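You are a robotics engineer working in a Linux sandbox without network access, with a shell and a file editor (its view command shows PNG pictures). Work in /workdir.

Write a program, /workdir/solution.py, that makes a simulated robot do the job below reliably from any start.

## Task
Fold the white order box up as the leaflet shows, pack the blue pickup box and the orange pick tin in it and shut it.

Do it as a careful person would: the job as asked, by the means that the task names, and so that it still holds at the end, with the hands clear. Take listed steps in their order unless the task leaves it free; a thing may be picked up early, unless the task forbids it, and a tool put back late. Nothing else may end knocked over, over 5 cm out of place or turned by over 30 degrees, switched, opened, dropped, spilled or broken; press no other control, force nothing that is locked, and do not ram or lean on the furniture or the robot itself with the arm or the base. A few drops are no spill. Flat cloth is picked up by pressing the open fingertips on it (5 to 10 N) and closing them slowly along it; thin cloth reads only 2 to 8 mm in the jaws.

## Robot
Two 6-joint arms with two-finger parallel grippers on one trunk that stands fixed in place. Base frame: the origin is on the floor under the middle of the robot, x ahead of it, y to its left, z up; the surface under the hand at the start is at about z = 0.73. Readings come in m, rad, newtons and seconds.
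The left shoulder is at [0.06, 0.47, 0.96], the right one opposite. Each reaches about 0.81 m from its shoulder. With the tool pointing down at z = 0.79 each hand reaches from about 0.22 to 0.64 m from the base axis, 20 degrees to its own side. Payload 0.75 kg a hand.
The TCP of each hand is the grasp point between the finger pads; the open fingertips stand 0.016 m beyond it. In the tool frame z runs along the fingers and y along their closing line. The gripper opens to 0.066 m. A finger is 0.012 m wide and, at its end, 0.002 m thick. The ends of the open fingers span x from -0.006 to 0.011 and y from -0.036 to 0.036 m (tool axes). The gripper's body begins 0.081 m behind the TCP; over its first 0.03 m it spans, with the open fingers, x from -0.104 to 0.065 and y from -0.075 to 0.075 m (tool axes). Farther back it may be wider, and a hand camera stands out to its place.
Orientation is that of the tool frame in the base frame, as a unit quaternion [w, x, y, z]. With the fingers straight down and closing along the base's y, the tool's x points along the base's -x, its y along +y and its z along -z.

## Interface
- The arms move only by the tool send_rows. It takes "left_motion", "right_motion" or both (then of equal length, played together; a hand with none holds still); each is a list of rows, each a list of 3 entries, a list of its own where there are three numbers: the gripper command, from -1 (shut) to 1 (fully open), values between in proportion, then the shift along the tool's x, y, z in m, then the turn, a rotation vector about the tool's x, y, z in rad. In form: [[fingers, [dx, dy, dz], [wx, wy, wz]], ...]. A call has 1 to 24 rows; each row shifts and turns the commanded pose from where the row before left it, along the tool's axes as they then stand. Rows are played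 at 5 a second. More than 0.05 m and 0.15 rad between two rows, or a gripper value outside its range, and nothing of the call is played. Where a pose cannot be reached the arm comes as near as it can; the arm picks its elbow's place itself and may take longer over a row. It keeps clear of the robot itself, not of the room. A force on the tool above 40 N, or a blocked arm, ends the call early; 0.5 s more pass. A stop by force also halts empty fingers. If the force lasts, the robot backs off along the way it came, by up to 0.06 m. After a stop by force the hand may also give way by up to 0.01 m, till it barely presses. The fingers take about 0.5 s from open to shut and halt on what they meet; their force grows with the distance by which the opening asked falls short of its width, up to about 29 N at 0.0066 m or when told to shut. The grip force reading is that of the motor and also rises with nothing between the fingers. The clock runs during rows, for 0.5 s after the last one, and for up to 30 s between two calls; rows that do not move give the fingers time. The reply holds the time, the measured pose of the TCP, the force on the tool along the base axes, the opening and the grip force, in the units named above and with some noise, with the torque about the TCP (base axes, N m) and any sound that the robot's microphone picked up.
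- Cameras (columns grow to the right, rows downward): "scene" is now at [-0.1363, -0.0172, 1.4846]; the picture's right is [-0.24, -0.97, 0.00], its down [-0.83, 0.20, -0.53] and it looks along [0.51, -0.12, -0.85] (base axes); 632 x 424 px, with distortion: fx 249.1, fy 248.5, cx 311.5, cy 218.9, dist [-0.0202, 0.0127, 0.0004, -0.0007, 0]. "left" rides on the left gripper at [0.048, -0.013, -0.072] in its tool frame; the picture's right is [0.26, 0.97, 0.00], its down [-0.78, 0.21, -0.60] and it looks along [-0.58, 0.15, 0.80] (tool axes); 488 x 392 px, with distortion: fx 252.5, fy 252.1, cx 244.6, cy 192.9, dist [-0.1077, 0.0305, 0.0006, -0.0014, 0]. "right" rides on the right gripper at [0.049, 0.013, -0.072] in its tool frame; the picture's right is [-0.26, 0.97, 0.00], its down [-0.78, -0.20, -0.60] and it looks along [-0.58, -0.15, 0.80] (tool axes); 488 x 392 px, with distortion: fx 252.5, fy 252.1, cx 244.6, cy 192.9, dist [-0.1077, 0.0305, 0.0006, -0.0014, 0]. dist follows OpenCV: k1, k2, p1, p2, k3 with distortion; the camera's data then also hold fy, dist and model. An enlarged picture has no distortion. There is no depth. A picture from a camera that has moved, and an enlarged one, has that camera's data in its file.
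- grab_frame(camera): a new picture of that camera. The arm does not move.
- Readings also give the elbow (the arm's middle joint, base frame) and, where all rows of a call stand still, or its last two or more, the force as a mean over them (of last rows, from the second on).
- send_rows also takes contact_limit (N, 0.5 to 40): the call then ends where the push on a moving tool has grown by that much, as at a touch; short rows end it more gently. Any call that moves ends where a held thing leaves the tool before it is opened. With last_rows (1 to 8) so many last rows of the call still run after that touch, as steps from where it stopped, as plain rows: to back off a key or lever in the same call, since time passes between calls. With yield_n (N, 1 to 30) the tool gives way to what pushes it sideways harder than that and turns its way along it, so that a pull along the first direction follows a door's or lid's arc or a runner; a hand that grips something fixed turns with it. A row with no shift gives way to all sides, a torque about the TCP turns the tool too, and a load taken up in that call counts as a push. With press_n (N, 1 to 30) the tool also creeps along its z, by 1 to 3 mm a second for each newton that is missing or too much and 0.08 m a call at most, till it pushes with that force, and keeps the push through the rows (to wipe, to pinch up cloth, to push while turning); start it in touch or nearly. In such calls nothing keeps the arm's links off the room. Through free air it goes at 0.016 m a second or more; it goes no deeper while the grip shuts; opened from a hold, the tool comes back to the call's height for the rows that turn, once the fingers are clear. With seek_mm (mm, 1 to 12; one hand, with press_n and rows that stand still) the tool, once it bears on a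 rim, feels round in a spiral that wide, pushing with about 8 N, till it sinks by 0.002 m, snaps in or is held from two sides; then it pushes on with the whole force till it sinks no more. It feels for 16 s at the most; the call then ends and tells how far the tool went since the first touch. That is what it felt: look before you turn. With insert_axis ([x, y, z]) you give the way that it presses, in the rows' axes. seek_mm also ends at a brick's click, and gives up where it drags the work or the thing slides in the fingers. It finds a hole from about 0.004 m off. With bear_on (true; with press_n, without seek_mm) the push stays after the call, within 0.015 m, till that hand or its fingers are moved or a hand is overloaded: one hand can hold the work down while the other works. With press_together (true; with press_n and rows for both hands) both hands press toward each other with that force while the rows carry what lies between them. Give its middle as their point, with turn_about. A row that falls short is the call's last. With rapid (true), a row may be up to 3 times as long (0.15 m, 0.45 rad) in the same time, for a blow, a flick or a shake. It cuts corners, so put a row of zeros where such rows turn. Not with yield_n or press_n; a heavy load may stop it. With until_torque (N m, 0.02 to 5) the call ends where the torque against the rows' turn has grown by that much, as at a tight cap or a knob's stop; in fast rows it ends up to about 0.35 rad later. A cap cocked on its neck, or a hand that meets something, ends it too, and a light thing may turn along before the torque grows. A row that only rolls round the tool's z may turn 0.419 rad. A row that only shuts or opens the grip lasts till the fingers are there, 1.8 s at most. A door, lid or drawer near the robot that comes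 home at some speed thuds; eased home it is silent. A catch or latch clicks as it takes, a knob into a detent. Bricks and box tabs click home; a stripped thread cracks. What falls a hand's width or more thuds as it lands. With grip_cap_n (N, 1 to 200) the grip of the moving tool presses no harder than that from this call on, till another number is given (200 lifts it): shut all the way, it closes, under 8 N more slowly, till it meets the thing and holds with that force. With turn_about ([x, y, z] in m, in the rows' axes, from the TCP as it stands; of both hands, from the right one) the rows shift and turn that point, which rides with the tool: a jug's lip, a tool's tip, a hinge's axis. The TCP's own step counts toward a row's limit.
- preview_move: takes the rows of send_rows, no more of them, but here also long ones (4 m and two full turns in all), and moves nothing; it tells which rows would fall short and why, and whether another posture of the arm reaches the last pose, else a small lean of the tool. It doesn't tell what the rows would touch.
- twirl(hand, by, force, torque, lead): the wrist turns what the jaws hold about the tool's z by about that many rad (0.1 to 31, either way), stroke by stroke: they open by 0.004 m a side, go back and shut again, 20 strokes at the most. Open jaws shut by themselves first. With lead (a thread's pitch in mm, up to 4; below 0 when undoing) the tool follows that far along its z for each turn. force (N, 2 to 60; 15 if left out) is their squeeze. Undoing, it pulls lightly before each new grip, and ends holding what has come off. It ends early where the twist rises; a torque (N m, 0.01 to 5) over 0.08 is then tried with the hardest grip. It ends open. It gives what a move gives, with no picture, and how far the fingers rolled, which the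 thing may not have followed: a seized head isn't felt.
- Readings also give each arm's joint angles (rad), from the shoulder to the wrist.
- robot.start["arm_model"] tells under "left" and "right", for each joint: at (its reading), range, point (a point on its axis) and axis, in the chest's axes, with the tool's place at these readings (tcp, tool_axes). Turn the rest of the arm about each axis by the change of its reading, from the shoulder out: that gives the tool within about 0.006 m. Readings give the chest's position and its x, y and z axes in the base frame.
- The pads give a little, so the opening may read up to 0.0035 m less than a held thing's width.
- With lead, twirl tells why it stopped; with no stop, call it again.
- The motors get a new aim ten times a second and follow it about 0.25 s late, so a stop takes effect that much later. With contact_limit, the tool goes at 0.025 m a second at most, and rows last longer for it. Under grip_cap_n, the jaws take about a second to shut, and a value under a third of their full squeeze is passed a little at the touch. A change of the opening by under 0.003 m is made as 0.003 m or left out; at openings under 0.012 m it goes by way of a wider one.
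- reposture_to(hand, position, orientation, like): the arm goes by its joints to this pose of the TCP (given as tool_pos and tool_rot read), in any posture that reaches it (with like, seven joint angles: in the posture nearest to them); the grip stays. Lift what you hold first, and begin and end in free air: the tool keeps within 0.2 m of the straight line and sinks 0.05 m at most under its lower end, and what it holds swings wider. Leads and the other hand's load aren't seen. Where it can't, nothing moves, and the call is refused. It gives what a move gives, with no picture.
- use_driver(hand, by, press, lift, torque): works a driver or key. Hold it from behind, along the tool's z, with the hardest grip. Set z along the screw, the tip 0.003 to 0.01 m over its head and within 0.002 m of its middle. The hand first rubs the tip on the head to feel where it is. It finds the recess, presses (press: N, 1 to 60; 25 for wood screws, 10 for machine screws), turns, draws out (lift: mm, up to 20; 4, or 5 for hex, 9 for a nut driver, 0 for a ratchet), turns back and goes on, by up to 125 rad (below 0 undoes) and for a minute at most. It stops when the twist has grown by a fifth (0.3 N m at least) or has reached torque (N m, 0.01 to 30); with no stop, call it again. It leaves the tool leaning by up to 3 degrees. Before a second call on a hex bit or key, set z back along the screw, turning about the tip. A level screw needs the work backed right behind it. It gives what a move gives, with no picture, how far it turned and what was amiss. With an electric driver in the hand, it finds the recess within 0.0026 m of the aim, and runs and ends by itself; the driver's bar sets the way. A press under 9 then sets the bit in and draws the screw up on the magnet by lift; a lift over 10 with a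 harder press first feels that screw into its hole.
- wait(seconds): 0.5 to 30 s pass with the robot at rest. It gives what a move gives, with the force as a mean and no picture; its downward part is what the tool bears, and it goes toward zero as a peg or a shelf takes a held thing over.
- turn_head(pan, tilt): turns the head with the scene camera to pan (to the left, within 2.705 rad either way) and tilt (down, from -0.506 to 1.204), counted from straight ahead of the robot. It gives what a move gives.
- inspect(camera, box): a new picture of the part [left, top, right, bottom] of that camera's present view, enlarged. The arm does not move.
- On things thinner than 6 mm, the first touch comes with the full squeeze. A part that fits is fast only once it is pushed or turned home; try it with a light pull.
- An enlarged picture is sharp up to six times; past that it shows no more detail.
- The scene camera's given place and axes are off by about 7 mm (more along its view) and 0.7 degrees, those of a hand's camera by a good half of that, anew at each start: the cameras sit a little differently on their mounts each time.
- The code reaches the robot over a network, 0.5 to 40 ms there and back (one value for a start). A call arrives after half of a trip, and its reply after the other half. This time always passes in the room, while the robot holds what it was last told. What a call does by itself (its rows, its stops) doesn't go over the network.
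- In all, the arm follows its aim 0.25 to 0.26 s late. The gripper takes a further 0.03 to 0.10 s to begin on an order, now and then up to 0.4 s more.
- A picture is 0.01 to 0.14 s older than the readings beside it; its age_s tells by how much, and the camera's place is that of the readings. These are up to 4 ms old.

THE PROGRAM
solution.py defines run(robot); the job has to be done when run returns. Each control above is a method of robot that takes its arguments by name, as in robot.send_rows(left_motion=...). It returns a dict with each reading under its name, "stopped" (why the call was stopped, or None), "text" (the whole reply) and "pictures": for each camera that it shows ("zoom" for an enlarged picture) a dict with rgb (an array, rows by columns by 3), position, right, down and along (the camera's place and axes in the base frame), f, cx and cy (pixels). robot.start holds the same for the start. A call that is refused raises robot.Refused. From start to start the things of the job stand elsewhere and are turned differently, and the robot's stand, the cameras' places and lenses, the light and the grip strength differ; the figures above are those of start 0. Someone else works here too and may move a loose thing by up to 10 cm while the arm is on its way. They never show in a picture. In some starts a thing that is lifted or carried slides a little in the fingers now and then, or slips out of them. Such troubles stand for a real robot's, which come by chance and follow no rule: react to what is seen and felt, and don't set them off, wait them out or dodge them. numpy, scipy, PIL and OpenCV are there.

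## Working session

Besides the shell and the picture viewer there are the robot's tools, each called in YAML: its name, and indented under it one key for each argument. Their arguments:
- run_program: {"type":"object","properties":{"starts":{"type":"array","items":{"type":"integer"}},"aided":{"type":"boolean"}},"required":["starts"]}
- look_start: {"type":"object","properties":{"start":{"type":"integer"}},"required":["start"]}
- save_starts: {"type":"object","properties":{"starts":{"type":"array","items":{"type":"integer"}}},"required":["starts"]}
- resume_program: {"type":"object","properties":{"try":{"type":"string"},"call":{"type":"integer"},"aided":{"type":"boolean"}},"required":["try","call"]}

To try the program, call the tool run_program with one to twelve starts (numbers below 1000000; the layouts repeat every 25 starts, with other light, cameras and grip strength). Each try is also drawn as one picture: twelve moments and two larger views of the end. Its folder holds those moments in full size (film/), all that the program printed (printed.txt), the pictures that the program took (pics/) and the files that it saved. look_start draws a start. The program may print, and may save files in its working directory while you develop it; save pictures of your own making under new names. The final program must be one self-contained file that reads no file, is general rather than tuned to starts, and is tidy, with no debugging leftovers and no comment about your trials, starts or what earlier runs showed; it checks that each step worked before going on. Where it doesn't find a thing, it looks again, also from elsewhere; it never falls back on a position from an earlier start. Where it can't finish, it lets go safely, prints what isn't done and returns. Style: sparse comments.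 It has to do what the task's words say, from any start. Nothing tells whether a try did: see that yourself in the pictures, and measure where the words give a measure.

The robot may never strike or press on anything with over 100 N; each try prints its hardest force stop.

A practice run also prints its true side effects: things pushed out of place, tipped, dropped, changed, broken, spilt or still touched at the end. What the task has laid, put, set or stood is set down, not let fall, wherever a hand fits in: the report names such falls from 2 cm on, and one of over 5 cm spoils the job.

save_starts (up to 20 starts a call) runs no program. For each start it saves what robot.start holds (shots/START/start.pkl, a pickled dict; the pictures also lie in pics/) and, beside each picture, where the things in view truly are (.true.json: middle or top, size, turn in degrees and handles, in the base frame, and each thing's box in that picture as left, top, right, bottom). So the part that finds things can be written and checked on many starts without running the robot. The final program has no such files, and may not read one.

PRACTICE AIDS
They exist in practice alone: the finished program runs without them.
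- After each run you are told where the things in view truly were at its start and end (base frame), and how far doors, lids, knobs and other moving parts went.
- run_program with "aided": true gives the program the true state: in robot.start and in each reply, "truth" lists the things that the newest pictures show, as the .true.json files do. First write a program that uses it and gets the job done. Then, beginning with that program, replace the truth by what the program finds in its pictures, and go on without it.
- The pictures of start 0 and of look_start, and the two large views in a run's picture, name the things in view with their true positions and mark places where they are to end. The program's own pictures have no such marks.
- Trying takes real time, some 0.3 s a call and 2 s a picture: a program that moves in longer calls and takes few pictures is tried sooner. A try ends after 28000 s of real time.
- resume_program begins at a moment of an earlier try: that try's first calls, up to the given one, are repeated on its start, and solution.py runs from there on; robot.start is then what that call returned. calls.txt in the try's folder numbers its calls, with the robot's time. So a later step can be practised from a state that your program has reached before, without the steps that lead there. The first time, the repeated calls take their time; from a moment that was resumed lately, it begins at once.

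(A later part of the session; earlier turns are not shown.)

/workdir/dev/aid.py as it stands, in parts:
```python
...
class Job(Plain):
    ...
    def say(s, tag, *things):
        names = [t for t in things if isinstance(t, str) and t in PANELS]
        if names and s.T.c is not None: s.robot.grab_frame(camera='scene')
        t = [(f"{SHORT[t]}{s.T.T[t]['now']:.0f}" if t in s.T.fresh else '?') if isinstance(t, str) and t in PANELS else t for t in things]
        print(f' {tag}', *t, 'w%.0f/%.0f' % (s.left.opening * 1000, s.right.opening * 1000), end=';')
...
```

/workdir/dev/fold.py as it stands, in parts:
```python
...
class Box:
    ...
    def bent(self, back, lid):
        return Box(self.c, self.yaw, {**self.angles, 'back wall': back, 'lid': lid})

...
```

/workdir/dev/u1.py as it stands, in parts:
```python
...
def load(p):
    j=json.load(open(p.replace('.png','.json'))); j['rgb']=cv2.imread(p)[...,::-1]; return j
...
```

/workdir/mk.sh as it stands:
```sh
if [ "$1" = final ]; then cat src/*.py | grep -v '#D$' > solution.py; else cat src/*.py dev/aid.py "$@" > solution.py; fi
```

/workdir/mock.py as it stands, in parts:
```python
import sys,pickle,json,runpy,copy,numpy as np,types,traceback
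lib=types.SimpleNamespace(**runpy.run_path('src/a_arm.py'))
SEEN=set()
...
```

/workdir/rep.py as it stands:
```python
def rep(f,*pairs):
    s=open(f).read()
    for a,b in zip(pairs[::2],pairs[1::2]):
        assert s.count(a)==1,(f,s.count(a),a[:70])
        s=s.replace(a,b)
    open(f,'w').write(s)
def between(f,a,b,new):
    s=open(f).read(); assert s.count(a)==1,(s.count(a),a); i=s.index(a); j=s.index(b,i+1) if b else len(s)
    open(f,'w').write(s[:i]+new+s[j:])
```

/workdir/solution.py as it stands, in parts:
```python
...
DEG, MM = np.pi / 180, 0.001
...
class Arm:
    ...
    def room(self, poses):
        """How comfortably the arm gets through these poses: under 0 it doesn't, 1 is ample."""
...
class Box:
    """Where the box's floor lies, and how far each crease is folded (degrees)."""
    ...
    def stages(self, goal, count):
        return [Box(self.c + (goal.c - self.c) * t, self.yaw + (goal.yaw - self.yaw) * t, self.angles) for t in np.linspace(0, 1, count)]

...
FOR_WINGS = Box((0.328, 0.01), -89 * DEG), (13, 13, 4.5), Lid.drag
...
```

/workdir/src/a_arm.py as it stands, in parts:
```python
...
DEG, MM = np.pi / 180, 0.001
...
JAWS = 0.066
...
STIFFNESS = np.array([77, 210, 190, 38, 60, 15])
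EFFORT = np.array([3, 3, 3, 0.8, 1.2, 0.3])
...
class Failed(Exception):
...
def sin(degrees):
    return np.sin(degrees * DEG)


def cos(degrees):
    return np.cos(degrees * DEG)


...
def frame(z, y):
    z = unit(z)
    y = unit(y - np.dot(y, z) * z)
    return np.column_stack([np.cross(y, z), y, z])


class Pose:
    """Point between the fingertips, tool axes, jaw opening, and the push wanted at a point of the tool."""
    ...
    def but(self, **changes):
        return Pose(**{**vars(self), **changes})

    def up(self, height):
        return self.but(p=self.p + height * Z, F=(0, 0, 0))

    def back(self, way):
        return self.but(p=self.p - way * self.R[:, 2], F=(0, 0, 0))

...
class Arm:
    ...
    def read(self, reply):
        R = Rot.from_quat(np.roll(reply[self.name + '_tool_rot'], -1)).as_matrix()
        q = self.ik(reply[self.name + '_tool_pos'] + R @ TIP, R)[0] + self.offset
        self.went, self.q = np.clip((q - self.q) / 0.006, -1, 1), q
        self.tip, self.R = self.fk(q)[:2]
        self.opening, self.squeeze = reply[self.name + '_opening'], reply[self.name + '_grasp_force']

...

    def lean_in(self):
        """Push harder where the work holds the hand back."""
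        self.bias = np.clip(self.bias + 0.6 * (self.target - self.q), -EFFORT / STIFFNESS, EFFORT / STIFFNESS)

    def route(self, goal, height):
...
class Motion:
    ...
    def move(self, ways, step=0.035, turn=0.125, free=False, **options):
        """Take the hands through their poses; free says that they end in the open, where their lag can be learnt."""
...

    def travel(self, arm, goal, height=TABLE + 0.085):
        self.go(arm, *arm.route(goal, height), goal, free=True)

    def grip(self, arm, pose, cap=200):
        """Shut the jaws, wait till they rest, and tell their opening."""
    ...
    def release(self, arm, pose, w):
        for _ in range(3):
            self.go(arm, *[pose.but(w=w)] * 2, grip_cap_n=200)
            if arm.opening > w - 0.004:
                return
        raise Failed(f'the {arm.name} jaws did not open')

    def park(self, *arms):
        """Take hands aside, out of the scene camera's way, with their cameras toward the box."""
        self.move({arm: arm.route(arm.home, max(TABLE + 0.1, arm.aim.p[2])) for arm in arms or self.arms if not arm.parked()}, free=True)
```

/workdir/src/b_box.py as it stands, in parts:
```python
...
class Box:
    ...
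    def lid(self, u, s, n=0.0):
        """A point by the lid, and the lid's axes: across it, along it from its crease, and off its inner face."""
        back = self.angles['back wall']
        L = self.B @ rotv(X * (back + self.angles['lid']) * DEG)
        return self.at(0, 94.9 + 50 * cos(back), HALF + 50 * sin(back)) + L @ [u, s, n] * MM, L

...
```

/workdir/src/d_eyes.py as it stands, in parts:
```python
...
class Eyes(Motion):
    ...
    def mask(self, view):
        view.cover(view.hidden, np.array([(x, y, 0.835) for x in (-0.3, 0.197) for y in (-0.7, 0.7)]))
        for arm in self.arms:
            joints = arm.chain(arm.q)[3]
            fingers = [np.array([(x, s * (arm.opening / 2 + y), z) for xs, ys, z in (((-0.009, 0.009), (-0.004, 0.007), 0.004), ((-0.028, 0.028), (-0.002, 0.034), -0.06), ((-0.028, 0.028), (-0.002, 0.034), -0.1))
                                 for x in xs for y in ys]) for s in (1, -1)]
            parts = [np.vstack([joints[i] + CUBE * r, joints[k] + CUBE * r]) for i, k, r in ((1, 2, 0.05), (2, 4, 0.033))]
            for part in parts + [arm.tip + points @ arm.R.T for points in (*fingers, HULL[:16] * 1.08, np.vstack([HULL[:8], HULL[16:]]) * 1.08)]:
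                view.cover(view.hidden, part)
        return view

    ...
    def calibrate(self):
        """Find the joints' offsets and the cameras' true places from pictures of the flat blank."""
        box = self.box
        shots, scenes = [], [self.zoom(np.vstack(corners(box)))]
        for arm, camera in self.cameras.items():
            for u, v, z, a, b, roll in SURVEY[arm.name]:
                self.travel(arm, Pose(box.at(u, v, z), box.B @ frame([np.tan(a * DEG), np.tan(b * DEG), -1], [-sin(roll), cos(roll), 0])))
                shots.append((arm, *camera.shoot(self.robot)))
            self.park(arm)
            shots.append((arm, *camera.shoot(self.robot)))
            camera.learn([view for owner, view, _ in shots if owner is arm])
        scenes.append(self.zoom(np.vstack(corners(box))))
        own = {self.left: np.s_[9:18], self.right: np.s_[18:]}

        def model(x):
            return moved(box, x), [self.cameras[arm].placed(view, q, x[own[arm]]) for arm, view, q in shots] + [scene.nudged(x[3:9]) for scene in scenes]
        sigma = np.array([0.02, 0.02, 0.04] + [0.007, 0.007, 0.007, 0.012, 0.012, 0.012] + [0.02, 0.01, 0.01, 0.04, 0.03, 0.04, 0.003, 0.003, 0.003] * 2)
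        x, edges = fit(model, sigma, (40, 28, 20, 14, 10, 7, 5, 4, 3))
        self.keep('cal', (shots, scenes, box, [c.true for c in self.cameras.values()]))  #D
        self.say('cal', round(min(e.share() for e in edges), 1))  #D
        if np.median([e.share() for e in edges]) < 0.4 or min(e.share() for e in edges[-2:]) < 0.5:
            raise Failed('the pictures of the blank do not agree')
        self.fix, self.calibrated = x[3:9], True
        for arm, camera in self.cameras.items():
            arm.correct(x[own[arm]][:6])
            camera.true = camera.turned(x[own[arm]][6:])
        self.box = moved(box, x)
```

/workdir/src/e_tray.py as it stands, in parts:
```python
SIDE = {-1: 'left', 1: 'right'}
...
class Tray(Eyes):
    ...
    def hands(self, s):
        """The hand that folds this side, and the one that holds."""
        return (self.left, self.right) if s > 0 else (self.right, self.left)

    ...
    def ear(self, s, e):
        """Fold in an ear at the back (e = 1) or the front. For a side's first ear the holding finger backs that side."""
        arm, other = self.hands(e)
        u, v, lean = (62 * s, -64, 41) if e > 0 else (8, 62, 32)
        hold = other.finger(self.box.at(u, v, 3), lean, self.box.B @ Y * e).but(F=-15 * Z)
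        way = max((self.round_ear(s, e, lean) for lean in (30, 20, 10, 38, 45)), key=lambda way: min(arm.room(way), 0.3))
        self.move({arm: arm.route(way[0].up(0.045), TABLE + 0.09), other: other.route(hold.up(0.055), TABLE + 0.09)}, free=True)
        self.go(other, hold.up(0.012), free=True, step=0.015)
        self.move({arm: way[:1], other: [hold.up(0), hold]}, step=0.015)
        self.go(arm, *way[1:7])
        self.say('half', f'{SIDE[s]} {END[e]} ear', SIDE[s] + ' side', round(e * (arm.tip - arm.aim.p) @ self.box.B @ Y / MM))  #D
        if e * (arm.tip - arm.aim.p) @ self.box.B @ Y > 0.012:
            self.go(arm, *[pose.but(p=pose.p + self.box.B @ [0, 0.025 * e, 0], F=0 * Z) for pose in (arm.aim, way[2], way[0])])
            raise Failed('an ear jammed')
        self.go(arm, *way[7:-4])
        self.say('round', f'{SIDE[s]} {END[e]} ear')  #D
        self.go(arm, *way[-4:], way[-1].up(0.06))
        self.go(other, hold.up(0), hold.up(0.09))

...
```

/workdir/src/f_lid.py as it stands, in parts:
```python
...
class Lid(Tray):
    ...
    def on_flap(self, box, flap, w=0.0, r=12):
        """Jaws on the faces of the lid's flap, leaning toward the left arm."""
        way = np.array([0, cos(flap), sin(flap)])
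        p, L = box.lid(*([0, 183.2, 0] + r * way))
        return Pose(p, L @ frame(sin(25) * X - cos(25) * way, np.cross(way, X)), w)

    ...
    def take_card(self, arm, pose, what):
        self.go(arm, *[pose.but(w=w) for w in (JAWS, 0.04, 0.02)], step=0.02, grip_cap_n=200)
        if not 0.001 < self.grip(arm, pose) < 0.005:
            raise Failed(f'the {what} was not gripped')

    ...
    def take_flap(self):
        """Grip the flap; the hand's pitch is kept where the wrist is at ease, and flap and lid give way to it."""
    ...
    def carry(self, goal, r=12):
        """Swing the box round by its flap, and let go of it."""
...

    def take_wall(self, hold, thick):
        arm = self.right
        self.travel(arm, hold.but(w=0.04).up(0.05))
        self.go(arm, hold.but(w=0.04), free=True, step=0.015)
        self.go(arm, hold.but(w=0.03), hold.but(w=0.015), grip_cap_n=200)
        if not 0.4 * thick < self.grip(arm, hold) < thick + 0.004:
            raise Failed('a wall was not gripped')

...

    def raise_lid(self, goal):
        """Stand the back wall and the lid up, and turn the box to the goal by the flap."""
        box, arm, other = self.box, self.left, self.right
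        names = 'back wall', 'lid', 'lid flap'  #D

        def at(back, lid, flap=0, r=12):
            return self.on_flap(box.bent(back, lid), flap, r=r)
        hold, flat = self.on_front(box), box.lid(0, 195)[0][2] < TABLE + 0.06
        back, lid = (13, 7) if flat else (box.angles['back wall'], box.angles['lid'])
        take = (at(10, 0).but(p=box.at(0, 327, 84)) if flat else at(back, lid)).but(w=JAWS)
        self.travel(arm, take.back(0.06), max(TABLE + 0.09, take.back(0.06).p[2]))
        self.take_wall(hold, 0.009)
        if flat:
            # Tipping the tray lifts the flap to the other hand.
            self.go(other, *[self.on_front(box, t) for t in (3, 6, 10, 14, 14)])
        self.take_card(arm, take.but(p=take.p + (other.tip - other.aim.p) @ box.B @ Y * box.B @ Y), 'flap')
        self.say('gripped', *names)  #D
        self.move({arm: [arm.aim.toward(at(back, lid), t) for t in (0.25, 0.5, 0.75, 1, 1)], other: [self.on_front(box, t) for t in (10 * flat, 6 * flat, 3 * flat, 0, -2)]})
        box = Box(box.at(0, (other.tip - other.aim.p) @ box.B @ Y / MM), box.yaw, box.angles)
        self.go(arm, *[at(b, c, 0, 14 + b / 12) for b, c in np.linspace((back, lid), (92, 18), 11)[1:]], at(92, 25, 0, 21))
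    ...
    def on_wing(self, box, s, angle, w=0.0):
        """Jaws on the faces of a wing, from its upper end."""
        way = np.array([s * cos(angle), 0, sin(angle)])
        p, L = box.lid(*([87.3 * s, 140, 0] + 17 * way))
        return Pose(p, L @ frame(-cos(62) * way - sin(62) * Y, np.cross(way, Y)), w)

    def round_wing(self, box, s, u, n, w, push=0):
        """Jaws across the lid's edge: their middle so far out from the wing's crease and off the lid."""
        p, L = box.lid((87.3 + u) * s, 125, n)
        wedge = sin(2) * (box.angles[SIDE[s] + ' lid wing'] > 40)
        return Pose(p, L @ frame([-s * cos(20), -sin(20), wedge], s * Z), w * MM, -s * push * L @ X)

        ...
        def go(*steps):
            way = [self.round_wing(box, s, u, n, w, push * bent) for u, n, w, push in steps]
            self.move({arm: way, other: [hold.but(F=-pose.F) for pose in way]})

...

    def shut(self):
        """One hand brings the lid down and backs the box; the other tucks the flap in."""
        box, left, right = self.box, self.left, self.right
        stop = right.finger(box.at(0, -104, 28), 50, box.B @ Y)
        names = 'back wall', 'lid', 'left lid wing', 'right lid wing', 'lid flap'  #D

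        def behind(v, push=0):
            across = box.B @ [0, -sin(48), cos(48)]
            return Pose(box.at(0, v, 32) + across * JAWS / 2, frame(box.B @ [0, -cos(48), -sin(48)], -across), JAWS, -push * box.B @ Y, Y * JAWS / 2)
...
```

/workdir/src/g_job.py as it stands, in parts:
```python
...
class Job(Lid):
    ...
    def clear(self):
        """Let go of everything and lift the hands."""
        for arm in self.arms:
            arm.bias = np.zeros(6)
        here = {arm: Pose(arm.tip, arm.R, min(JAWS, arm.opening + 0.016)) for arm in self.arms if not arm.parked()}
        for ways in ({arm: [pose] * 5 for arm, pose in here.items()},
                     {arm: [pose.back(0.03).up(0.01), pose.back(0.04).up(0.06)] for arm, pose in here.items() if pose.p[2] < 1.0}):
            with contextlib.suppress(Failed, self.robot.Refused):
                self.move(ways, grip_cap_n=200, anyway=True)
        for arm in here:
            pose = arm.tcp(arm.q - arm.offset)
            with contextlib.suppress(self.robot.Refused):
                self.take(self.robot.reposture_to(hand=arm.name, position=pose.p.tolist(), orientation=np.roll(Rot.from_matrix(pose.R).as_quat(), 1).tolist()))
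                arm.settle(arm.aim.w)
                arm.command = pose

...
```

View /workdir/v/m.png

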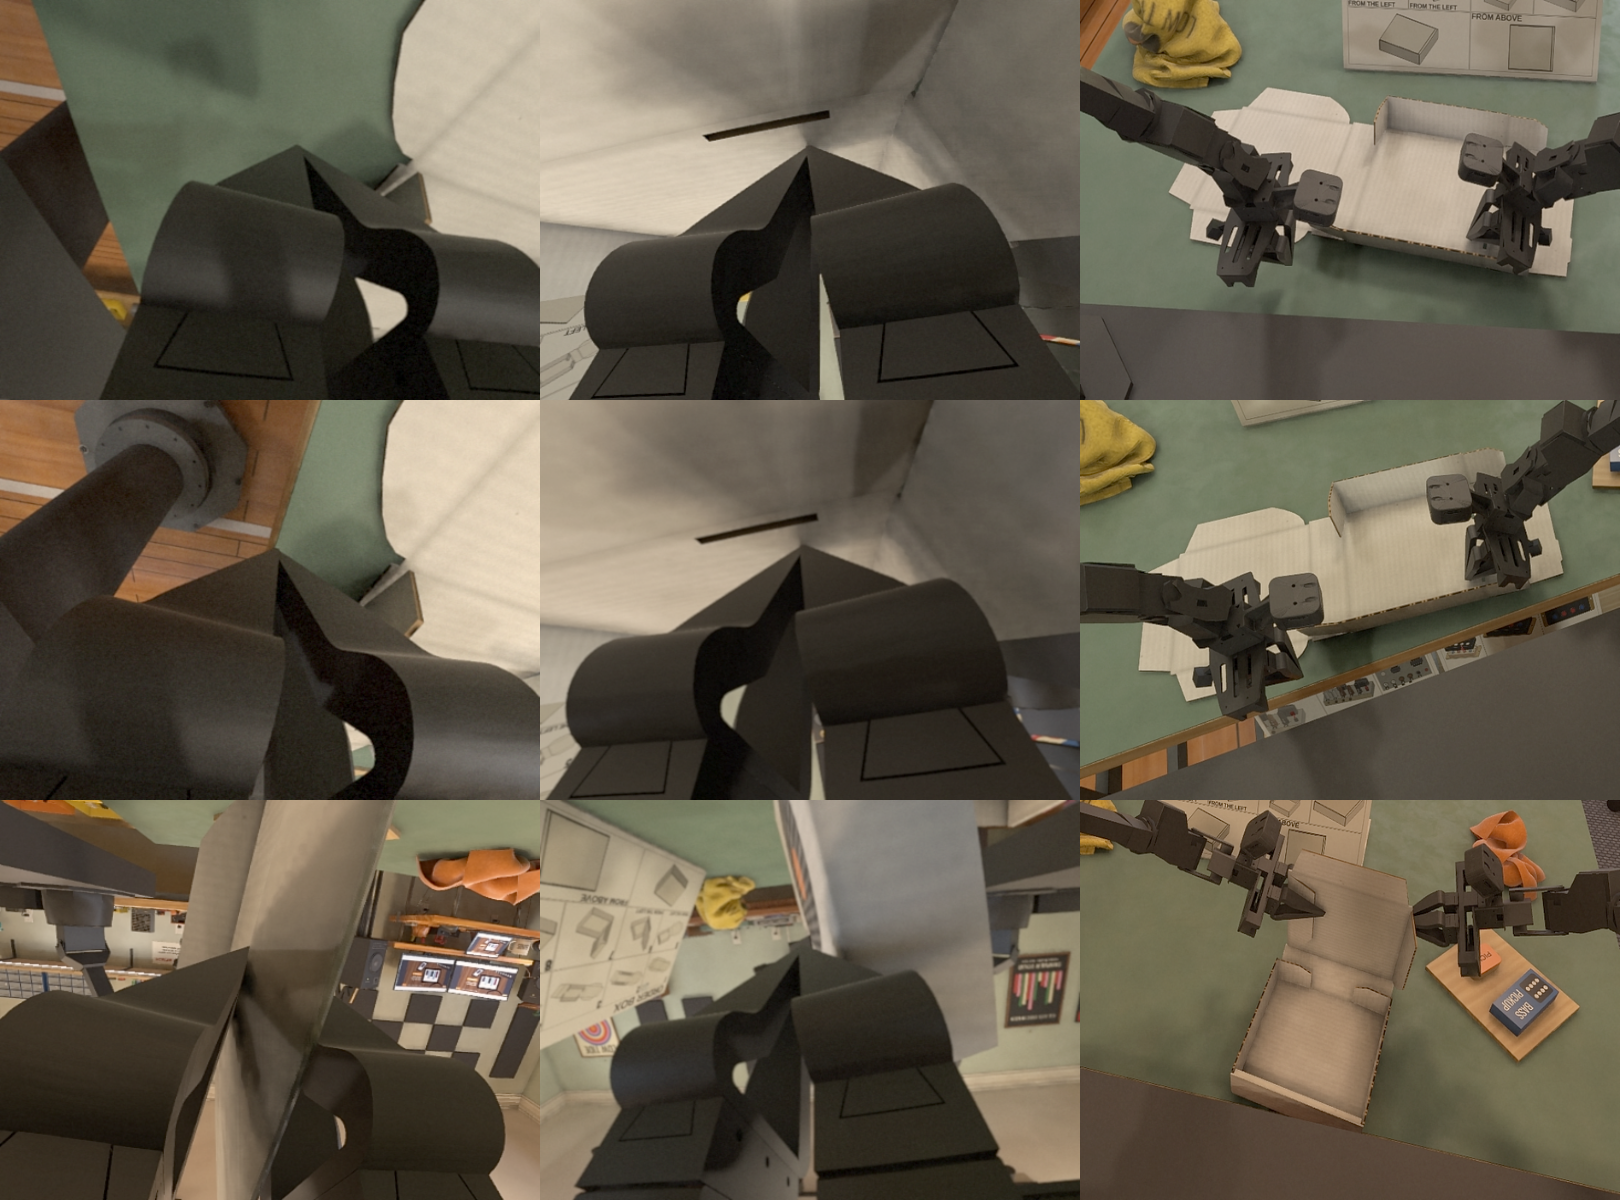

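```bash
cd /workdir && cat rep.py; cat > v/p.py <<'EOF'
from rep import *
rep('src/d_eyes.py', "self.fix, self.calibrated = x[3:9], True", "self.fix, self.calibrated = self.fix + x[3:9], True")
rep('src/a_arm.py', '''    def lean_in(self):
        """Push harder where the work holds the hand back."""
        self.bias = np.clip(self.bias + 0.6 * (self.target - self.q), -EFFORT / STIFFNESS, EFFORT / STIFFNESS)
''', '''    def lean_in(self, gain=0.6, effort=EFFORT):
        """Push harder where the work holds the hand back."""
        self.bias = np.clip(self.bias + gain * (self.target - self.q), -effort / STIFFNESS, effort / STIFFNESS)
''')
rep('src/a_arm.py', '''    def travel(self, arm, goal''', '''    def creep(self, ways):
        """Take the hands through their poses one by one, making up for what the joints give under the load."""
        for poses in zip(*ways.values()):
            self.move({arm: [pose] for arm, pose in zip(ways, poses)})
            for arm in ways:
                arm.lean_in(0.8, 1.7 * EFFORT)

    def relax(self):
        for arm in self.arms:
            arm.bias = np.zeros(6)

    def travel(self, arm, goal''')
rep('src/e_tray.py', "        arm.bias = np.zeros(6)\n", "        self.relax()\n")
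rep('src/g_job.py', """        for arm in self.arms:
            arm.bias = np.zeros(6)
""", "        self.relax()\n")
rep('src/e_tray.py', "(62 * s, -64, 41)", "(69 * s, -56, 41)")
s = open('src/f_lid.py').read()
a, b = s.index("    def round_wing("), s.index("    def shut(self)")
s = s[:a] + '''    def round_wing(self, box, s, u, n, w):
        """Jaws across the lid's edge: their middle so far out from the wing's crease and off the lid."""
        p, L = box.lid((87.3 + u) * s, 125, n)
        wedge = sin(2) * (box.angles[SIDE[s] + ' lid wing'] > 40)
        return Pose(p, L @ frame([-s * cos(20), -sin(20), wedge], s * Z), w * MM)

    def wrap(self, box, s):
        """While the other hand holds the lid, slide the jaws over its edge and pinch the wing flat."""
        arm, other = self.hands(-s)
        rest, hold, ahead = box.angles[SIDE[s] + ' lid wing'], other.aim, 0
        self.travel(arm, self.round_wing(box, s, 65, 6, 34).up(0.04))
        for _ in range(2):
            if rest < 40:
                self.go(arm, self.round_wing(box, s, 60, 0, 60), free=True)
                self.go(arm, *[self.round_wing(box, s, -30, 0, w) for w in (60, 30)], step=0.02)
            else:
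                # Wider jaws would take the wing by its edge, and it would prop them open.
                self.go(arm, self.round_wing(box, s, 55, 6 + ahead, 34), free=True)
                depths = (28, 20, 15, 11, 8, 5, 2, -1, -4, -7) if rest < 85 else (20, 8, 1, -3, -7)
                steps = [(u, np.interp(u, (-20, 8), (10, 6 + ahead)), np.interp(u, (-20, 0), (32, 34))) for u in (*depths, -11, -15, -20, -25, -30)]
                way = [self.round_wing(box, s, *step) for step in steps + [(-30, 8, 25), (-30, 5, 16), (-30, 3, 9)]]
                self.creep({arm: way, other: [hold] * len(way)})
            self.say('in', *[np.round(box.B.T @ (a.tip - a.aim.p) / MM)[:2].astype(int).tolist() for a in (arm, other)])  #D
            opening = self.grip(arm, self.round_wing(box, s, -30, 1, 0))
            self.relax()
            self.move({arm: [arm.aim], other: [hold]})
            self.say('pinched', SIDE[s] + ' lid wing')  #D
            if 0.001 < opening < 0.012:
                return
            if opening > 0.001:
                self.unwrap(box, s)
            else:
                self.go(arm, self.round_wing(box, s, 55, 1, 0))
            ahead = -6 if opening > 0.001 else 7
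        raise Failed('a wing was not pinched flat')

    def unwrap(self, box, s):
        self.go(self.hands(-s)[0], *[self.round_wing(box, s, *at) for at in ((-30, 7, 20), (-28, 14, 42), *[(-26, 22, 64)] * 3, (58, 22, 64))])

    @contextlib.contextmanager
    def held(self, box, s):
        """The lid is held by this side's wing meanwhile."""
        self.wrap(box, s)
        try:
            yield
        finally:
            self.relax()
            self.unwrap(box, s)

    def fold_wing(self, s):
        """Roll a wing in by its faces and pinch it flat, while the other hand holds the lid's far edge."""
        box, arm, name = self.box, self.hands(-s)[0], SIDE[s] + ' lid wing'
        names = 'back wall', 'lid', name  #D
        wide = self.on_wing(box, s, box.angles[name], JAWS)
        self.travel(arm, wide.back(0.055), wide.back(0.07).p[2])
        self.take_card(arm, wide, 'wing')
        box = box.bent(box.angles['back wall'], 98 - box.angles['back wall'])
        self.go(arm, self.on_wing(box, s, box.angles[name]))
        self.say('taken', *names)  #D
        with self.held(box, -s):
            self.go(arm, *[self.on_wing(box, s, t) for t in np.linspace(box.angles[name], 142, 12)], self.on_wing(box, s, 142))
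            self.say('rolled', *names)  #D
            self.go(arm, *[self.on_wing(box, s, t) for t in np.linspace(130, 70, 6)])
            self.release(arm, arm.aim, 0.03)
            above = arm.aim.back(0.045)
            self.go(arm, above, above.but(R=self.on_wing(box, s, 10).R))
            box = box.but({name: 68})
            self.wrap(box, s)
            self.unwrap(box, s)

    def fold_flap(self):
        """Fold the flap in while the other hand holds the lid by a wing."""
        arm, other = self.left, self.right
        self.take_flap()
        start, box = self.box.angles['lid flap'], self.box.bent(41, 50)
        with self.held(self.box, 1):
            for way in (np.linspace(start + 15, start + 25, 3), np.r_[np.linspace(start + 33, 116, 9), 116], np.linspace(105, 52, 5)):
                self.move({arm: [self.on_flap(box, t) for t in way], other: [self.round_wing(box, 1, -30, 1, 0)]})
                self.say('folded', 'back wall', 'lid', 'lid flap')  #D
        self.park(other)
        self.box = box.but({'lid flap': 52})

''' + s[b:]
open('src/f_lid.py', 'w').write(s)
EOF
echo
```

```text
def rep(f,*pairs):
    s=open(f).read()
    for a,b in zip(pairs[::2],pairs[1::2]):
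        assert s.count(a)==1,(f,s.count(a),a[:70])
        s=s.replace(a,b)
    open(f,'w').write(s)
def between(f,a,b,new):
    s=open(f).read(); assert s.count(a)==1,(s.count(a),a); i=s.index(a); j=s.index(b,i+1) if b else len(s)
    open(f,'w').write(s[:i]+new+s[j:])
```

```bash
cd /workdir && cat > v/b5.py <<'EOF'
import pickle,sys,numpy as np
L=pickle.load(open(f'runs/{sys.argv[1]}/log.pkl','rb'))
last=None
for tag,data,box,fresh,T in L:
    if 'order board' in T:
        c=T['order board']['centre']
        if last is None or np.abs(np.subtract(c,last)).max()>0.001: print(tag,data[-1] if tag=='look' else '',c,T['order board']['yaw'],T['blue pickup box']['centre'])
        last=c
EOF
python v/b5.py 085_start5; grep -n "" runs/085_start5/printed.txt | head -30 | cut -c1-200
```

```text
look 16 [0.385, -0.251, 0.734] 118.0 [0.348, -0.271, 0.749]
look 396 [0.394, -0.235, 0.734] 117.0 [0.357, -0.253, 0.749]
1:
2:[5] found372 94 -10 ;
3:[16] 436 124 8  ERR -3 -2 -0.6;
4:[25] 435 123 11 ; cal 0.7 w66/66;
5:[81] calibrated429 126 12  ERR -9 1 0.7;
6:[86] 429 128 12 ; engaged 50 [49, 2] w0/52; pried RS34 w0/52;
7:[106] 431 129 12 RS8; engaged 48 [48, 1] w51/0; pried LS31 w50/0;
8:[130] 431 129 12 LS7; engaged 46 [48, 0] w37/0; swept RS135 w35/0;
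9:[164] 427 130 14 RS69; engaged 48 [49, 2] w0/36; swept LS134 w0/35;
10:[196] 433 133 16 LS67;
11:[207] 414 111 2 ;
12:[218] 400 108 -1 ; half RBE60 RS81 -1 w60/0; round RBE164 w16/0;
13:[239] 400 108 -1 RBE85; half LBE64 LS83 -1 w60/0; round LBE170 w14/0;
14:[260] 401 109 -1 LBE91; half RFE59 RS76 0 w0/60; round RFE170 w0/15;
15:[281] 401 110 -1 RFE93; half LFE65 LS88 0 w0/60; round LFE168 w0/15;
16:[302] 402 109 -1 LFE90;
17:[313] 398 109 -2 ; tipped LS92 FW40 w3/0;
18:[335] 394 102 -7 LS90 FW13; over FW90 WT65 IW14 w3/57; down FW90 WT97 IW60 LFE90 RFE91 w3/34; vice FW90 WT70 IW110 w3/9; press 0 WT76 [92.0, 3.0, 41.0] w0/8;   heard: click, click
19:
20:[396] 404 99 -7  ERR -0 3 -0.2; gripped ? L-2 LF1 w2/8; A BW90 L22 LF-0 w2/9; B ? L102 LF-14 1 8 w2/8;
21:[452] 333 22 -88 BW45 L50 ERR -1 4 -0.3; taken BW43 L55 LLW1 w2/66; in 25 w2/31; pinched RLW1 26 w2/2; rolled BW44 L53 LLW136 w2/2; (left the tool) w32/2; in 45 w31/2; pinched LLW172 45 w8/2;
22:[509] 337 19 -90 BW43 L53 LLW97 ERR -1 4 -0.5; taken BW42 L55 RLW0 w64/2; in 54 w31/2; pinched LLW172 45 w7/2; rolled BW43 L54 RLW131 w6/2; in 15 w6/33;  15 w6/33;  17 w6/33;  21 w6/33;starting ove
23:  at 558 ['fold_wing:1252', 'wrap:1225']
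24:
25:[574] 343 141 -92 BW41 L53 LLW105 RLW67 ERR 0 4 -0.2;
26:[595] 330 13 -89 BW40 L52 ERR -0 4 -0.3; taken BW42 L56 RLW67 w66/2; in 54 w31/2; pinched LLW172 45 w7/2; rolled BW41 L55 RLW131 w6/2; in 14 w6/33;  15 w6/33;  15 w6/33;  16 w6/33;starting over: a 
27:  at 644 ['fold_wing:1252', 'wrap:1225']
28:
29:[660] 330 161 -91 BW41 L53 LLW104 RLW65 ERR 1 4 -0.2;
30:[681] 329 21 -89 BW42 L52 ERR -0 4 -0.2; taken BW42 L56 RLW64 w66/2; in 51 w31/2; pinched LLW172 45 w7/2; rolled BW43 L54 RLW132 w7/2; in 12 w7/33;  13 w7/33;  13 w7/33;  13 w7/33;starting over: a 
```

```bash
cd /workdir && cat >> v/p.py <<'EOF'
between('src/f_lid.py', "    def take_wall(self", "    def raise_lid(self", '''    def take_wall(self, arm, hold, thick):
        self.travel(arm, hold.but(w=0.04).up(0.05))
        self.go(arm, hold.but(w=0.04), free=True, step=0.015)
        self.go(arm, hold.but(w=0.03), hold.but(w=0.015), grip_cap_n=200)
        if not 0.4 * thick < self.grip(arm, hold) < thick + 0.004:
            raise Failed('a wall was not gripped')

    def drag(self, goal):
        """Slide the box by a wall; a long way round, or where no wall is in reach, it goes by its flap."""
        def track(spot, hand):
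            return [Pose(b.at(*spot), b.B @ hand, 0.0) for b in self.box.stages(goal, 8)]
        front = self.box.yaw > -45 * DEG
        if front:
            grips = [(self.right, track((u, -95, 25), frame([sin(lean), 0, -cos(lean)], Y))) for u, lean in ((-15, 5), (-40, 25))]
        else:
            grips = [(arm, track((-91.5 * arm.side, 0, 26), frame(-Z, X))) for arm in self.arms]
        arm, way = max(grips, key=lambda grip: min(grip[0].room(grip[1]), 0.05 if grip[0] is self.left else 1))
        if self.box.angles['lid'] > 30 and (abs(goal.yaw - self.box.yaw) > 30 * DEG or arm.room(way) < -0.1):
            self.take_flap()
            return self.carry(goal)
        self.take_wall(arm, way[0], 0.009 if front else 0.003)
        self.go(arm, *way, way[-1], free=True)
        self.release(arm, arm.aim, 0.03)
        self.go(arm, arm.aim.up(0.05))
        self.box = Box(goal.c, goal.yaw, self.box.angles)

''')
rep('src/f_lid.py', "self.take_wall(hold, 0.009)", "self.take_wall(other, hold, 0.009)")
EOF
PYTHONPATH=. python v/p.py && sh mk.sh && timeout 550 python mock.py 10 | cut -c1-200 | grep -E "UNRE|TOO|Err|FAIL|line|Not done|start"; rm -f log.pkl state.pkl
cat > v/d1.py <<'EOF'
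import pickle,numpy as np
exec(open('solution.py').read())
st=pickle.load(open('shots/0/start.pkl','rb'))
arms=[Arm(n,st) for n in ('left','right')]
goal=FOR_WINGS[0]
for c,yaw in (((.36,.017),-89),((.33,.06),-99),((.33,.11),-95),((.33,.17),-90),((.33,.24),-93),((.33,-.05),-85),((.39,.03),-108)):
    b=Box(c,yaw*DEG)
    print(c,yaw,[round(a.room([Pose(x.at(-91.5*a.side,0,26),x.B@frame(-Z,X),0.) for x in b.stages(goal,8)]),2) for a in arms])
EOF
python v/d1.py; cat mock.py
```

```text
UNR == start 10
(0.36, 0.017) -89 [1.0, 1.0]
(0.33, 0.06) -99 [1.0, 1.0]
(0.33, 0.11) -95 [1.0, np.float64(0.77)]
(0.33, 0.17) -90 [np.float64(0.91), np.float64(-0.56)]
(0.33, 0.24) -93 [np.float64(0.75), np.float64(-1.6)]
(0.33, -0.05) -85 [1.0, 1.0]
(0.39, 0.03) -108 [1.0, 1.0]
import sys,pickle,json,runpy,copy,numpy as np,types,traceback
lib=types.SimpleNamespace(**runpy.run_path('src/a_arm.py'))
SEEN=set()
def where(): return [f'{f.name}:{f.lineno}' for f in traceback.extract_stack() if 'solution' in f.filename and f.name not in('move','go','against','run','travel','play','f','attempt','until','work')]
DENSE=np.array([[x,y,z] for xs,y0,zs in (((-22,0,22),75,(-97,-124)),((48,65),22,(-86,-108)),((-50,-77,-104),30,(-121,-156)),((-35,0,35),35,(-150,-183,-216,-250)),((-15,15),20,(-40,)),((0,),2,(0,))) for x in xs for y in np.linspace(-y0,y0,2+y0//20) for z in zs])/1000
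class Mock:
    class Refused(Exception): pass
    def __init__(s,n):
        s.start=pickle.load(open(f'shots/{n}/start.pkl','rb')); T={}
        for c in ['scene','left','right']:
            for x in json.load(open(f'shots/{n}/pics/000_{c}.true.json'))['things']: T[x['name']]=x
        s.start['truth']=list(T.values()); s.r=copy.deepcopy(s.start); s.A={h:lib.Arm(h,s.start) for h in('left','right')}; s.n=0
        for a in s.A.values(): a.c=(a.command.p,a.R)
    def send_rows(s,**kw):
        s.n+=1
        for i in range(max(len(v) for k,v in kw.items() if 'motion' in k)):
            for h,a in s.A.items():
                if h+'_motion' not in kw: continue
                p,R=a.c; g,d,w=kw[h+'_motion'][i]
                if np.linalg.norm(d)>0.05 or np.linalg.norm(w)>0.15: print('\nTOOFAR',h,s.n,np.round(d,3),np.round(w,3))
                p=p+R@d; R=R@lib.rotv(w); s.r[h+'_opening']=max((g+1)*0.033,0.0045 if "take_front" not in str(where()) or h=="left" else 0.008, 0.047*("pack" in str(where()))); s.r[h+"_grasp_force"]=20
                P=lib.Pose(p+R@lib.TIP,R); q,re=a.ik(P.p,P.R)
                if (a.room([P])<-0.15 and (re>0.6 or q[1]>1.2 or q[4]<0.15 or re<0.59)) and (h,s.n) not in SEEN:
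                    SEEN.add((h,s.n)); hull=P.p+lib.HULL@P.R.T
                    print('\nUNREACH',h,s.n,where(),p.round(3),'reach %.3f plate %.3f'%(re,np.maximum(hull[:,0]-0.205,hull[:,2]-0.84).min()),q.round(1))
                a.c=(p,R); s.r[h+'_tool_pos']=list(p); s.r[h+'_tool_rot']=list(np.roll(lib.Rot.from_matrix(R).as_quat(),1))
            A,B=[a.c[0]+(DENSE+[0,0,0.016])@a.c[1].T for a in s.A.values()]
            gap=np.linalg.norm(A[:,None]-B[None],axis=2).min()
            if gap<0.03 and ('g',s.n) not in SEEN: SEEN.add(('g',s.n)); print('\nUNR HANDS',s.n,where(),round(gap,3))
        return dict(s.r, text="heard: click")
    def preview_move(s,**kw): return {"text":"ok"}
    def __getattr__(s,k):
        def f(**kw):
            r=copy.copy(s.r); r['pictures']=dict(r['pictures'],zoom=r['pictures']['scene']); return r
        return f
run=runpy.run_path('solution.py')['run']
for n in eval(sys.argv[1]) if not sys.argv[1].isdigit() else [int(sys.argv[1])]:
    print('\nUNR == start',n); SEEN.clear(); run(Mock(n))
```

```bash
cd /workdir && cat > v/p.py <<'EOF'
from rep import *
rep('src/f_lid.py', '''                depths = (28, 20, 15, 11, 8, 5, 2, -1, -4, -7) if rest < 85 else (20, 8, 1, -3, -7)
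                steps = [(u, np.interp(u, (-20, 8), (10, 6 + ahead)), np.interp(u, (-20, 0), (32, 34))) for u in (*depths, -11, -15, -20, -25, -30)]
''', '''                touch = 1.5 + 23 * cos(rest) / sin(rest)
                depths = np.r_[touch + np.r_[16, 8, 3:-19:-3], np.linspace(touch - 22, -30, 4)]
                steps = [(u, np.interp(u - touch, (-13, 0), (10, 6 + ahead)), np.interp(u, (-20, 0), (32, 34))) for u in depths]
''')
EOF
PYTHONPATH=. python v/p.py && sh mk.sh && timeout 550 python mock.py 10 | cut -c1-200 | grep -E "UNRE|TOO|Err|FAIL|line|Not done|start"; rm -f log.pkl state.pkl
```

```text
UNR == start 10
```

```bash
cd /workdir && grep -c "def creep\|self.fix + x\[3:9\]\|def held\|touch = 1.5" solution.py && ls runs | tail -3 && python -c "import ast;ast.parse(open('solution.py').read())"
```

```text
4
085_start24
085_start5
085_start8
```

run_program:
  starts: [16,24,18,21,0,19,23,5,8,12]
  aided: true

```text
start 16: the program ran to its end; ended at 926 s after 930 calls; force stops 0; side effects: none; picture: runs/086_start16/film.png
truly, at the start (base frame, m): white order box middle [0.442, 0.045, 0.731], turned -3.0 degrees; blue pickup box middle [0.517, -0.267, 0.749], turned 10.0 degrees; white order box inside top [0.442, 0.046, 0.733], turned -3.0 degrees; orange pick tin middle [0.528, -0.353, 0.747], turned 2.0 degrees; white order box left side middle [0.325, 0.05, 0.731], turned to 0.0 degrees (shut 90.0, open 0.0); white order box left front ear middle [0.319, -0.072, 0.731], turned to -0.0 degrees (shut 90.0, open 0.0); white order box front wall middle [0.436, -0.077, 0.731], turned to -0.0 degrees (shut 90.0, open 0.0); white order box left back ear middle [0.331, 0.172, 0.731], turned to 0.0 degrees (shut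 90.0, open 0.0); white order box wall top middle [0.434, -0.105, 0.731], turned to -0.0 degrees (shut 90.0, open 0.0); white order box back wall middle [0.448, 0.166, 0.731], turned to -0.0 degrees (shut 90.0, open 0.0); white order box inner wall middle [0.433, -0.133, 0.731], turned to 0.0 degrees (shut 90.0, open 0.0); white order box right side middle [0.558, 0.039, 0.731], turned to 0.0 degrees (shut 90.0, open 0.0); white order box right front ear middle [0.552, -0.083, 0.731], turned to -0.0 degrees (shut 90.0, open 0.0); white order box right back ear middle [0.564, 0.16, 0.731], turned to 0.0 degrees (shut 90.0, open 0.0); white order box left lid wing middle [0.347, 0.291, 0.731], turned to 0.0 degrees (shut 90.0, open 0.0); white order box lid middle [0.453, 0.283, 0.731], turned to 0.0 degrees (shut 90.0, open 0.0)
truly, at the end (base frame, m): white order box middle [0.376, 0.028, 0.731], turned -10.0 degrees; white order box wall top middle [0.36, -0.064, 0.782], turned to 80.3 degrees (shut 90.0, open 0.0); white order box front wall middle [0.359, -0.068, 0.757], turned to 89.5 degrees (shut 90.0, open 0.0); white order box inner wall middle [0.361, -0.061, 0.758], turned to 98.7 degrees (shut 90.0, open 0.0); white order box left front ear middle [0.299, -0.053, 0.757], turned to 89.6 degrees (shut 90.0, open 0.0); white order box lid flap middle [0.361, -0.056, 0.754], turned to 85.4 degrees (shut 90.0, open 0.0); order board middle [0.522, -0.308, 0.734], turned 7.0 degrees; white order box lid middle [0.378, 0.035, 0.778], turned to 94.4 degrees (shut 90.0, open 0.0); white order box left side middle [0.286, 0.044, 0.757], turned to 89.6 degrees (shut 90.0, open 0.0); white order box left lid wing middle [0.296, 0.047, 0.759], turned to 102.7 degrees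 (shut 90.0, open 0.0); white order box right lid wing middle [0.459, 0.017, 0.759], turned to 102.6 degrees (shut 90.0, open 0.0); white order box right side middle [0.467, 0.012, 0.757], turned to 89.6 degrees (shut 90.0, open 0.0); white order box back wall middle [0.394, 0.124, 0.757], turned to 87.7 degrees (shut 90.0, open 0.0)
truly, parts that move: white order box left side turns from 90 (shut) to 0 (open) degrees: 0 at the start, 0 to 139.1 on the way, 89.6 at the end; white order box left front ear turns from 90 (shut) to 0 (open) degrees: -0 at the start, -8 to 169.1 on the way, 89.6 at the end; white order box front wall turns from 90 (shut) to 0 (open) degrees: -0 at the start, -0 to 90.6 on the way, 89.5 at the end; white order box left back ear turns from 90 (shut) to 0 (open) degrees: 0 at the start, -8 to 166.5 on the way, 89.7 at the end; white order box wall top turns from 90 (shut) to 0 (open) degrees: -0 at the start, -0.1 to 98.4 on the way, 80.3 at the end; white order box back wall turns from 90 (shut) to 0 (open) degrees: -0 at the start, -3 to 90.5 on the way, 87.7 at the end; white order box inner wall turns from 90 (shut) to 0 (open) degrees: 0 at the start, 0 to 110 on the way, 98.7 at the end; white order box right side turns from 90 (shut) to 0 (open) degrees: 0 at the start, 0 to 134.6 on the way, 89.6 at the end

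[5] found440 46 -3 ;
[14] 435 111 9 ; cal 0.7 w66/66;
[70] calibrated441 109 9  ERR 5 -3 -0.6;
[75] 441 108 9 ; engaged 50 [49, 0] w0/52; pried RS1 w0/49;
[97] 442 108 9 RS6; engaged 49 [49, 0] w52/0; pried LS30 w51/0;
[119] 442 108 9 LS7; engaged 47 [48, 1] w37/0; swept RS135 w36/0;
[153] 435 108 12 RS69; engaged 48 [47, 1] w0/37; swept LS133 w0/36;
[185] 443 110 15 LS66; swept LS139 w0/36;
[213] 444 110 15 LS74;
[224] 428 108 5 ;
[235] 415 108 2 ;
[246] 403 108 -0 ;
[257] 399 109 -2 ; half RBE66 RS81 -4 w60/0; round RBE168 w16/0;
[278] 401 110 -1 RBE88; half LBE68 LS82 -1 w60/0; round LBE166 w16/0;
[299] 401 110 -1 LBE87; half RFE61 RS75 -2 w0/60; round RFE170 w0/14;
[320] 401 110 -1 RFE93; half LFE62 LS87 2 w0/60; round LFE169 w0/14;
[341] 401 110 -1 LFE89;
[352] 397 109 -2 ; tipped LS92 FW41 w3/0;
[374] 398 100 -7 LS91 FW15; over FW91 WT66 IW14 w3/56; down FW90 WT98 IW56 LFE90 RFE91 w4/33; vice FW90 WT70 IW110 w3/9;   heard: click, click
 press 2 WT81 [93.0, 2.0, 47.0] w0/9;
[427] 400 100 -7 ; gripped ? L-1 LF0 w2/8; A BW90 L22 LF0 w2/9; B ? L98 LF-15 2 8 w2/8;
[483] 348 19 -88 BW42 L49;
[504] 330 11 -89 BW42 L48; taken BW43 L55 LLW0 w2/64; in [-2, -3] [0, 2] w2/30; pinched RLW1 w2/2; rolled BW40 L56 LLW135 w2/2; in [0, -1] [-3, -3] w10/2; pinched LLW172 w6/2;
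[591] 331 10 -91 BW43 L50 LLW99; taken BW44 L54 RLW0 w64/2; in [2, -2] [-3, -2] w10/2; pinched LLW172 w7/2; rolled BW42 L54 RLW134 w7/2; (left the tool) w7/15; (left the tool) w7/11; in [1, 0] [0, -1] w7/10; pinched RLW172 w7/5;
[714] 336 12 -89 BW43 L51 LLW106 RLW101; in [-1, 0] [2, -1] w2/14; pinched RLW172 w2/7; folded BW45 L48 LF23 w2/7; folded BW46 L47 LF114 w2/7; folded BW44 L46 LF53 w2/7;
[797] 380 34 -11 BW35 L50 LF51;
[803] blue (array([0.35]), np.float64(1.0)) 5 2 -5 -1 | 
[808] 380 34 -11 BW35 L50;
[819] blue (array([0.74]), np.float64(1.0)) 5 2 -5 -1 | 2 2 -3 0 | 
[839] blue (array([0.31]), np.float64(0.75)) 1 2 -3 -0 | 
[842] 380 34 -10 BW35 L49;
[856] oran (array([0.38]), np.float64(1.0)) 1 2 0 1 | 
[861] 380 34 -11 BW35 L50;
[868] oran (array([0.25]), np.float64(1.0)) 1 2 0 1 | 1 2 1 0 | 
[890] oran (array([0.45]), np.float64(1.0)) 2 2 -1 -0 | 
[893] 380 34 -11 BW35 L50; lowered BW90 L62 LLW103 RLW103 LF52 w66/0; tuck 19 BW86 L75 LLW103 RLW103 LF104 w66/66; tuck 17 BW86 L76 LLW103 RLW103 LF112 w66/66; tuck 10 BW87 L83 LLW103 RLW103 LF113 w66/66; tuck 10 BW87 L84 LLW103 RLW103 LF91 w66/66; tuck 7 BW87 L88 LLW103 RLW103 LF90 w66/66;
[930] 382 28 -11 BW88 L95 LF70 !LF85-15;

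start 24: the program ran to its end; ended at 911 s after 905 calls; force stops 0; side effects: none; picture: runs/086_start24/film.png
truly, at the start (base frame, m): white order box middle [0.432, 0.08, 0.731], turned 7.0 degrees; blue pickup box middle [0.514, -0.272, 0.749], turned 134.0 degrees; white order box inside top [0.432, 0.081, 0.733], turned 7.0 degrees; orange pick tin middle [0.58, -0.215, 0.747], turned 126.0 degrees; order board middle [0.546, -0.244, 0.734], turned 131.0 degrees; white order box left back ear middle [0.303, 0.187, 0.731], turned to 0.0 degrees (shut 90.0, open 0.0); white order box left side middle [0.316, 0.067, 0.731], turned to 0.0 degrees (shut 90.0, open 0.0); white order box back wall middle [0.419, 0.201, 0.731], turned to -0.0 degrees (shut 90.0, open 0.0); white order box inner wall middle [0.453, -0.097, 0.731], turned to 0.0 degrees (shut 90.0, open 0.0); white order box wall top middle [0.449, -0.069, 0.731], turned to -0.0 degrees (shut 90.0, open 0.0); white order box left lid wing middle [0.299, 0.308, 0.731], turned to 0.0 degrees (shut 90.0, open 0.0); white order box left front ear middle [0.33, -0.055, 0.731], turned to -0.0 degrees (shut 90.0, open 0.0); white order box front wall middle [0.446, -0.041, 0.731], turned to -0.0 degrees (shut 90.0, open 0.0); white order box lid middle [0.405, 0.317, 0.731], turned to 0.0 degrees (shut 90.0, open 0.0); white order box right back ear middle [0.534, 0.213, 0.731], turned to 0.0 degrees (shut 90.0, open 0.0); white order box right side middle [0.548, 0.093, 0.731], turned to 0.0 degrees (shut 90.0, open 0.0)
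truly, at the end (base frame, m): white order box middle [0.383, 0.028, 0.731], turned -8.0 degrees; white order box wall top middle [0.37, -0.064, 0.782], turned to 78.7 degrees (shut 90.0, open 0.0); white order box front wall middle [0.37, -0.068, 0.757], turned to 89.6 degrees (shut 90.0, open 0.0); white order box left front ear middle [0.309, -0.056, 0.757], turned to 89.6 degrees (shut 90.0, open 0.0); white order box inner wall middle [0.371, -0.061, 0.758], turned to 100.3 degrees (shut 90.0, open 0.0); white order box lid flap middle [0.372, -0.056, 0.754], turned to 85.4 degrees (shut 90.0, open 0.0); order board middle [0.546, -0.244, 0.734], turned 131.0 degrees; white order box lid middle [0.384, 0.035, 0.778], turned to 94.4 degrees (shut 90.0, open 0.0); white order box left side middle [0.292, 0.041, 0.757], turned to 89.6 degrees (shut 90.0, open 0.0); white order box left lid wing middle [0.302, 0.044, 0.759], turned to 102.7 degrees (shut 90.0, open 0.0); white order box right lid wing middle [0.466, 0.021, 0.759], turned to 102.6 degrees (shut 90.0, open 0.0); white order box right side middle [0.474, 0.016, 0.757], turned to 89.6 degrees (shut 90.0, open 0.0); white order box back wall middle [0.396, 0.125, 0.757], turned to 87.7 degrees (shut 90.0, open 0.0)
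truly, parts that move: white order box left back ear turns from 90 (shut) to 0 (open) degrees: 0 at the start, -9 to 166.5 on the way, 89.7 at the end; white order box left side turns from 90 (shut) to 0 (open) degrees: 0 at the start, 0 to 139.5 on the way, 89.6 at the end; white order box back wall turns from 90 (shut) to 0 (open) degrees: -0 at the start, -2.9 to 90.5 on the way, 87.7 at the end; white order box inner wall turns from 90 (shut) to 0 (open) degrees: 0 at the start, 0 to 111.1 on the way, 100.3 at the end; white order box wall top turns from 90 (shut) to 0 (open) degrees: -0 at the start, -0.1 to 84.4 on the way, 78.7 at the end; white order box left lid wing turns from 90 (shut) to 0 (open) degrees: 0 at the start, -0.4 to 172 on the way, 102.7 at the end; white order box left front ear turns from 90 (shut) to 0 (open) degrees: -0 at the start, -9.1 to 166.1 on the way, 89.6 at the end; white order box front wall turns from 90 (shut) to 0 (open) degrees: -0 at the start, -0 to 90.5 on the way, 89.6 at the end

[5] found432 84 7 ;
[14] 436 116 12 ; cal 0.5 w66/66;
[72] calibrated433 113 12  ERR -3 -0 0.3;
[77] 433 113 12 ; engaged 50 [49, 1] w0/51; pried RS34 w0/51;
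[97] 434 115 12 RS8; engaged 48 [49, 1] w52/0; pried LS30 w49/0;
[121] 435 115 11 LS6; engaged 46 [48, 1] w37/0; swept RS134 w36/0;
[155] 430 115 14 RS69; engaged 48 [48, 1] w0/37; swept LS119 w0/35;
[187] 442 119 19 LS58;
[198] 437 117 14 ; swept LS139 w0/36;
[226] 438 117 14 LS73;
[237] 420 109 3 ;
[248] 401 108 -1 ;
[259] 396 109 -2 ; half RBE64 RS80 -1 w60/0; round RBE168 w15/0;
[280] 397 110 -2 RBE87; half LBE68 LS83 0 w60/0; round LBE166 w15/0;
[301] 397 111 -2 LBE88; half RFE57 RS77 -1 w0/60; round RFE169 w0/16;
[322] 397 111 -2 RFE91; half LFE61 LS87 2 w0/60; round LFE166 w0/15;
[343] 397 111 -2 LFE88; tipped LS92 FW40 w3/0;
[365] 398 105 -6 LS91 FW15; over FW90 WT62 IW14 w3/56; down FW89 WT74 IW81 LFE90 RFE90 w3/34; vice FW90 WT69 IW111 w3/9; press 0 WT74 [92.0, -1.0, 45.0] w0/9;   heard: click, click

[426] 411 99 -7 ; gripped ? L-2 LF1 w2/8; A BW90 L23 LF0 w2/9; B ? L96 LF-16 0 6 w2/8;
[480] 344 13 -88 BW41 L47;
[501] 331 9 -90 BW41 L46; taken BW46 L52 LLW0 w2/66; in [-1, -1] [0, 0] w2/30; pinched RLW1 w2/2; rolled BW44 L51 LLW134 w2/2; in [1, 0] [-1, -2] w7/2; pinched LLW172 w6/2;
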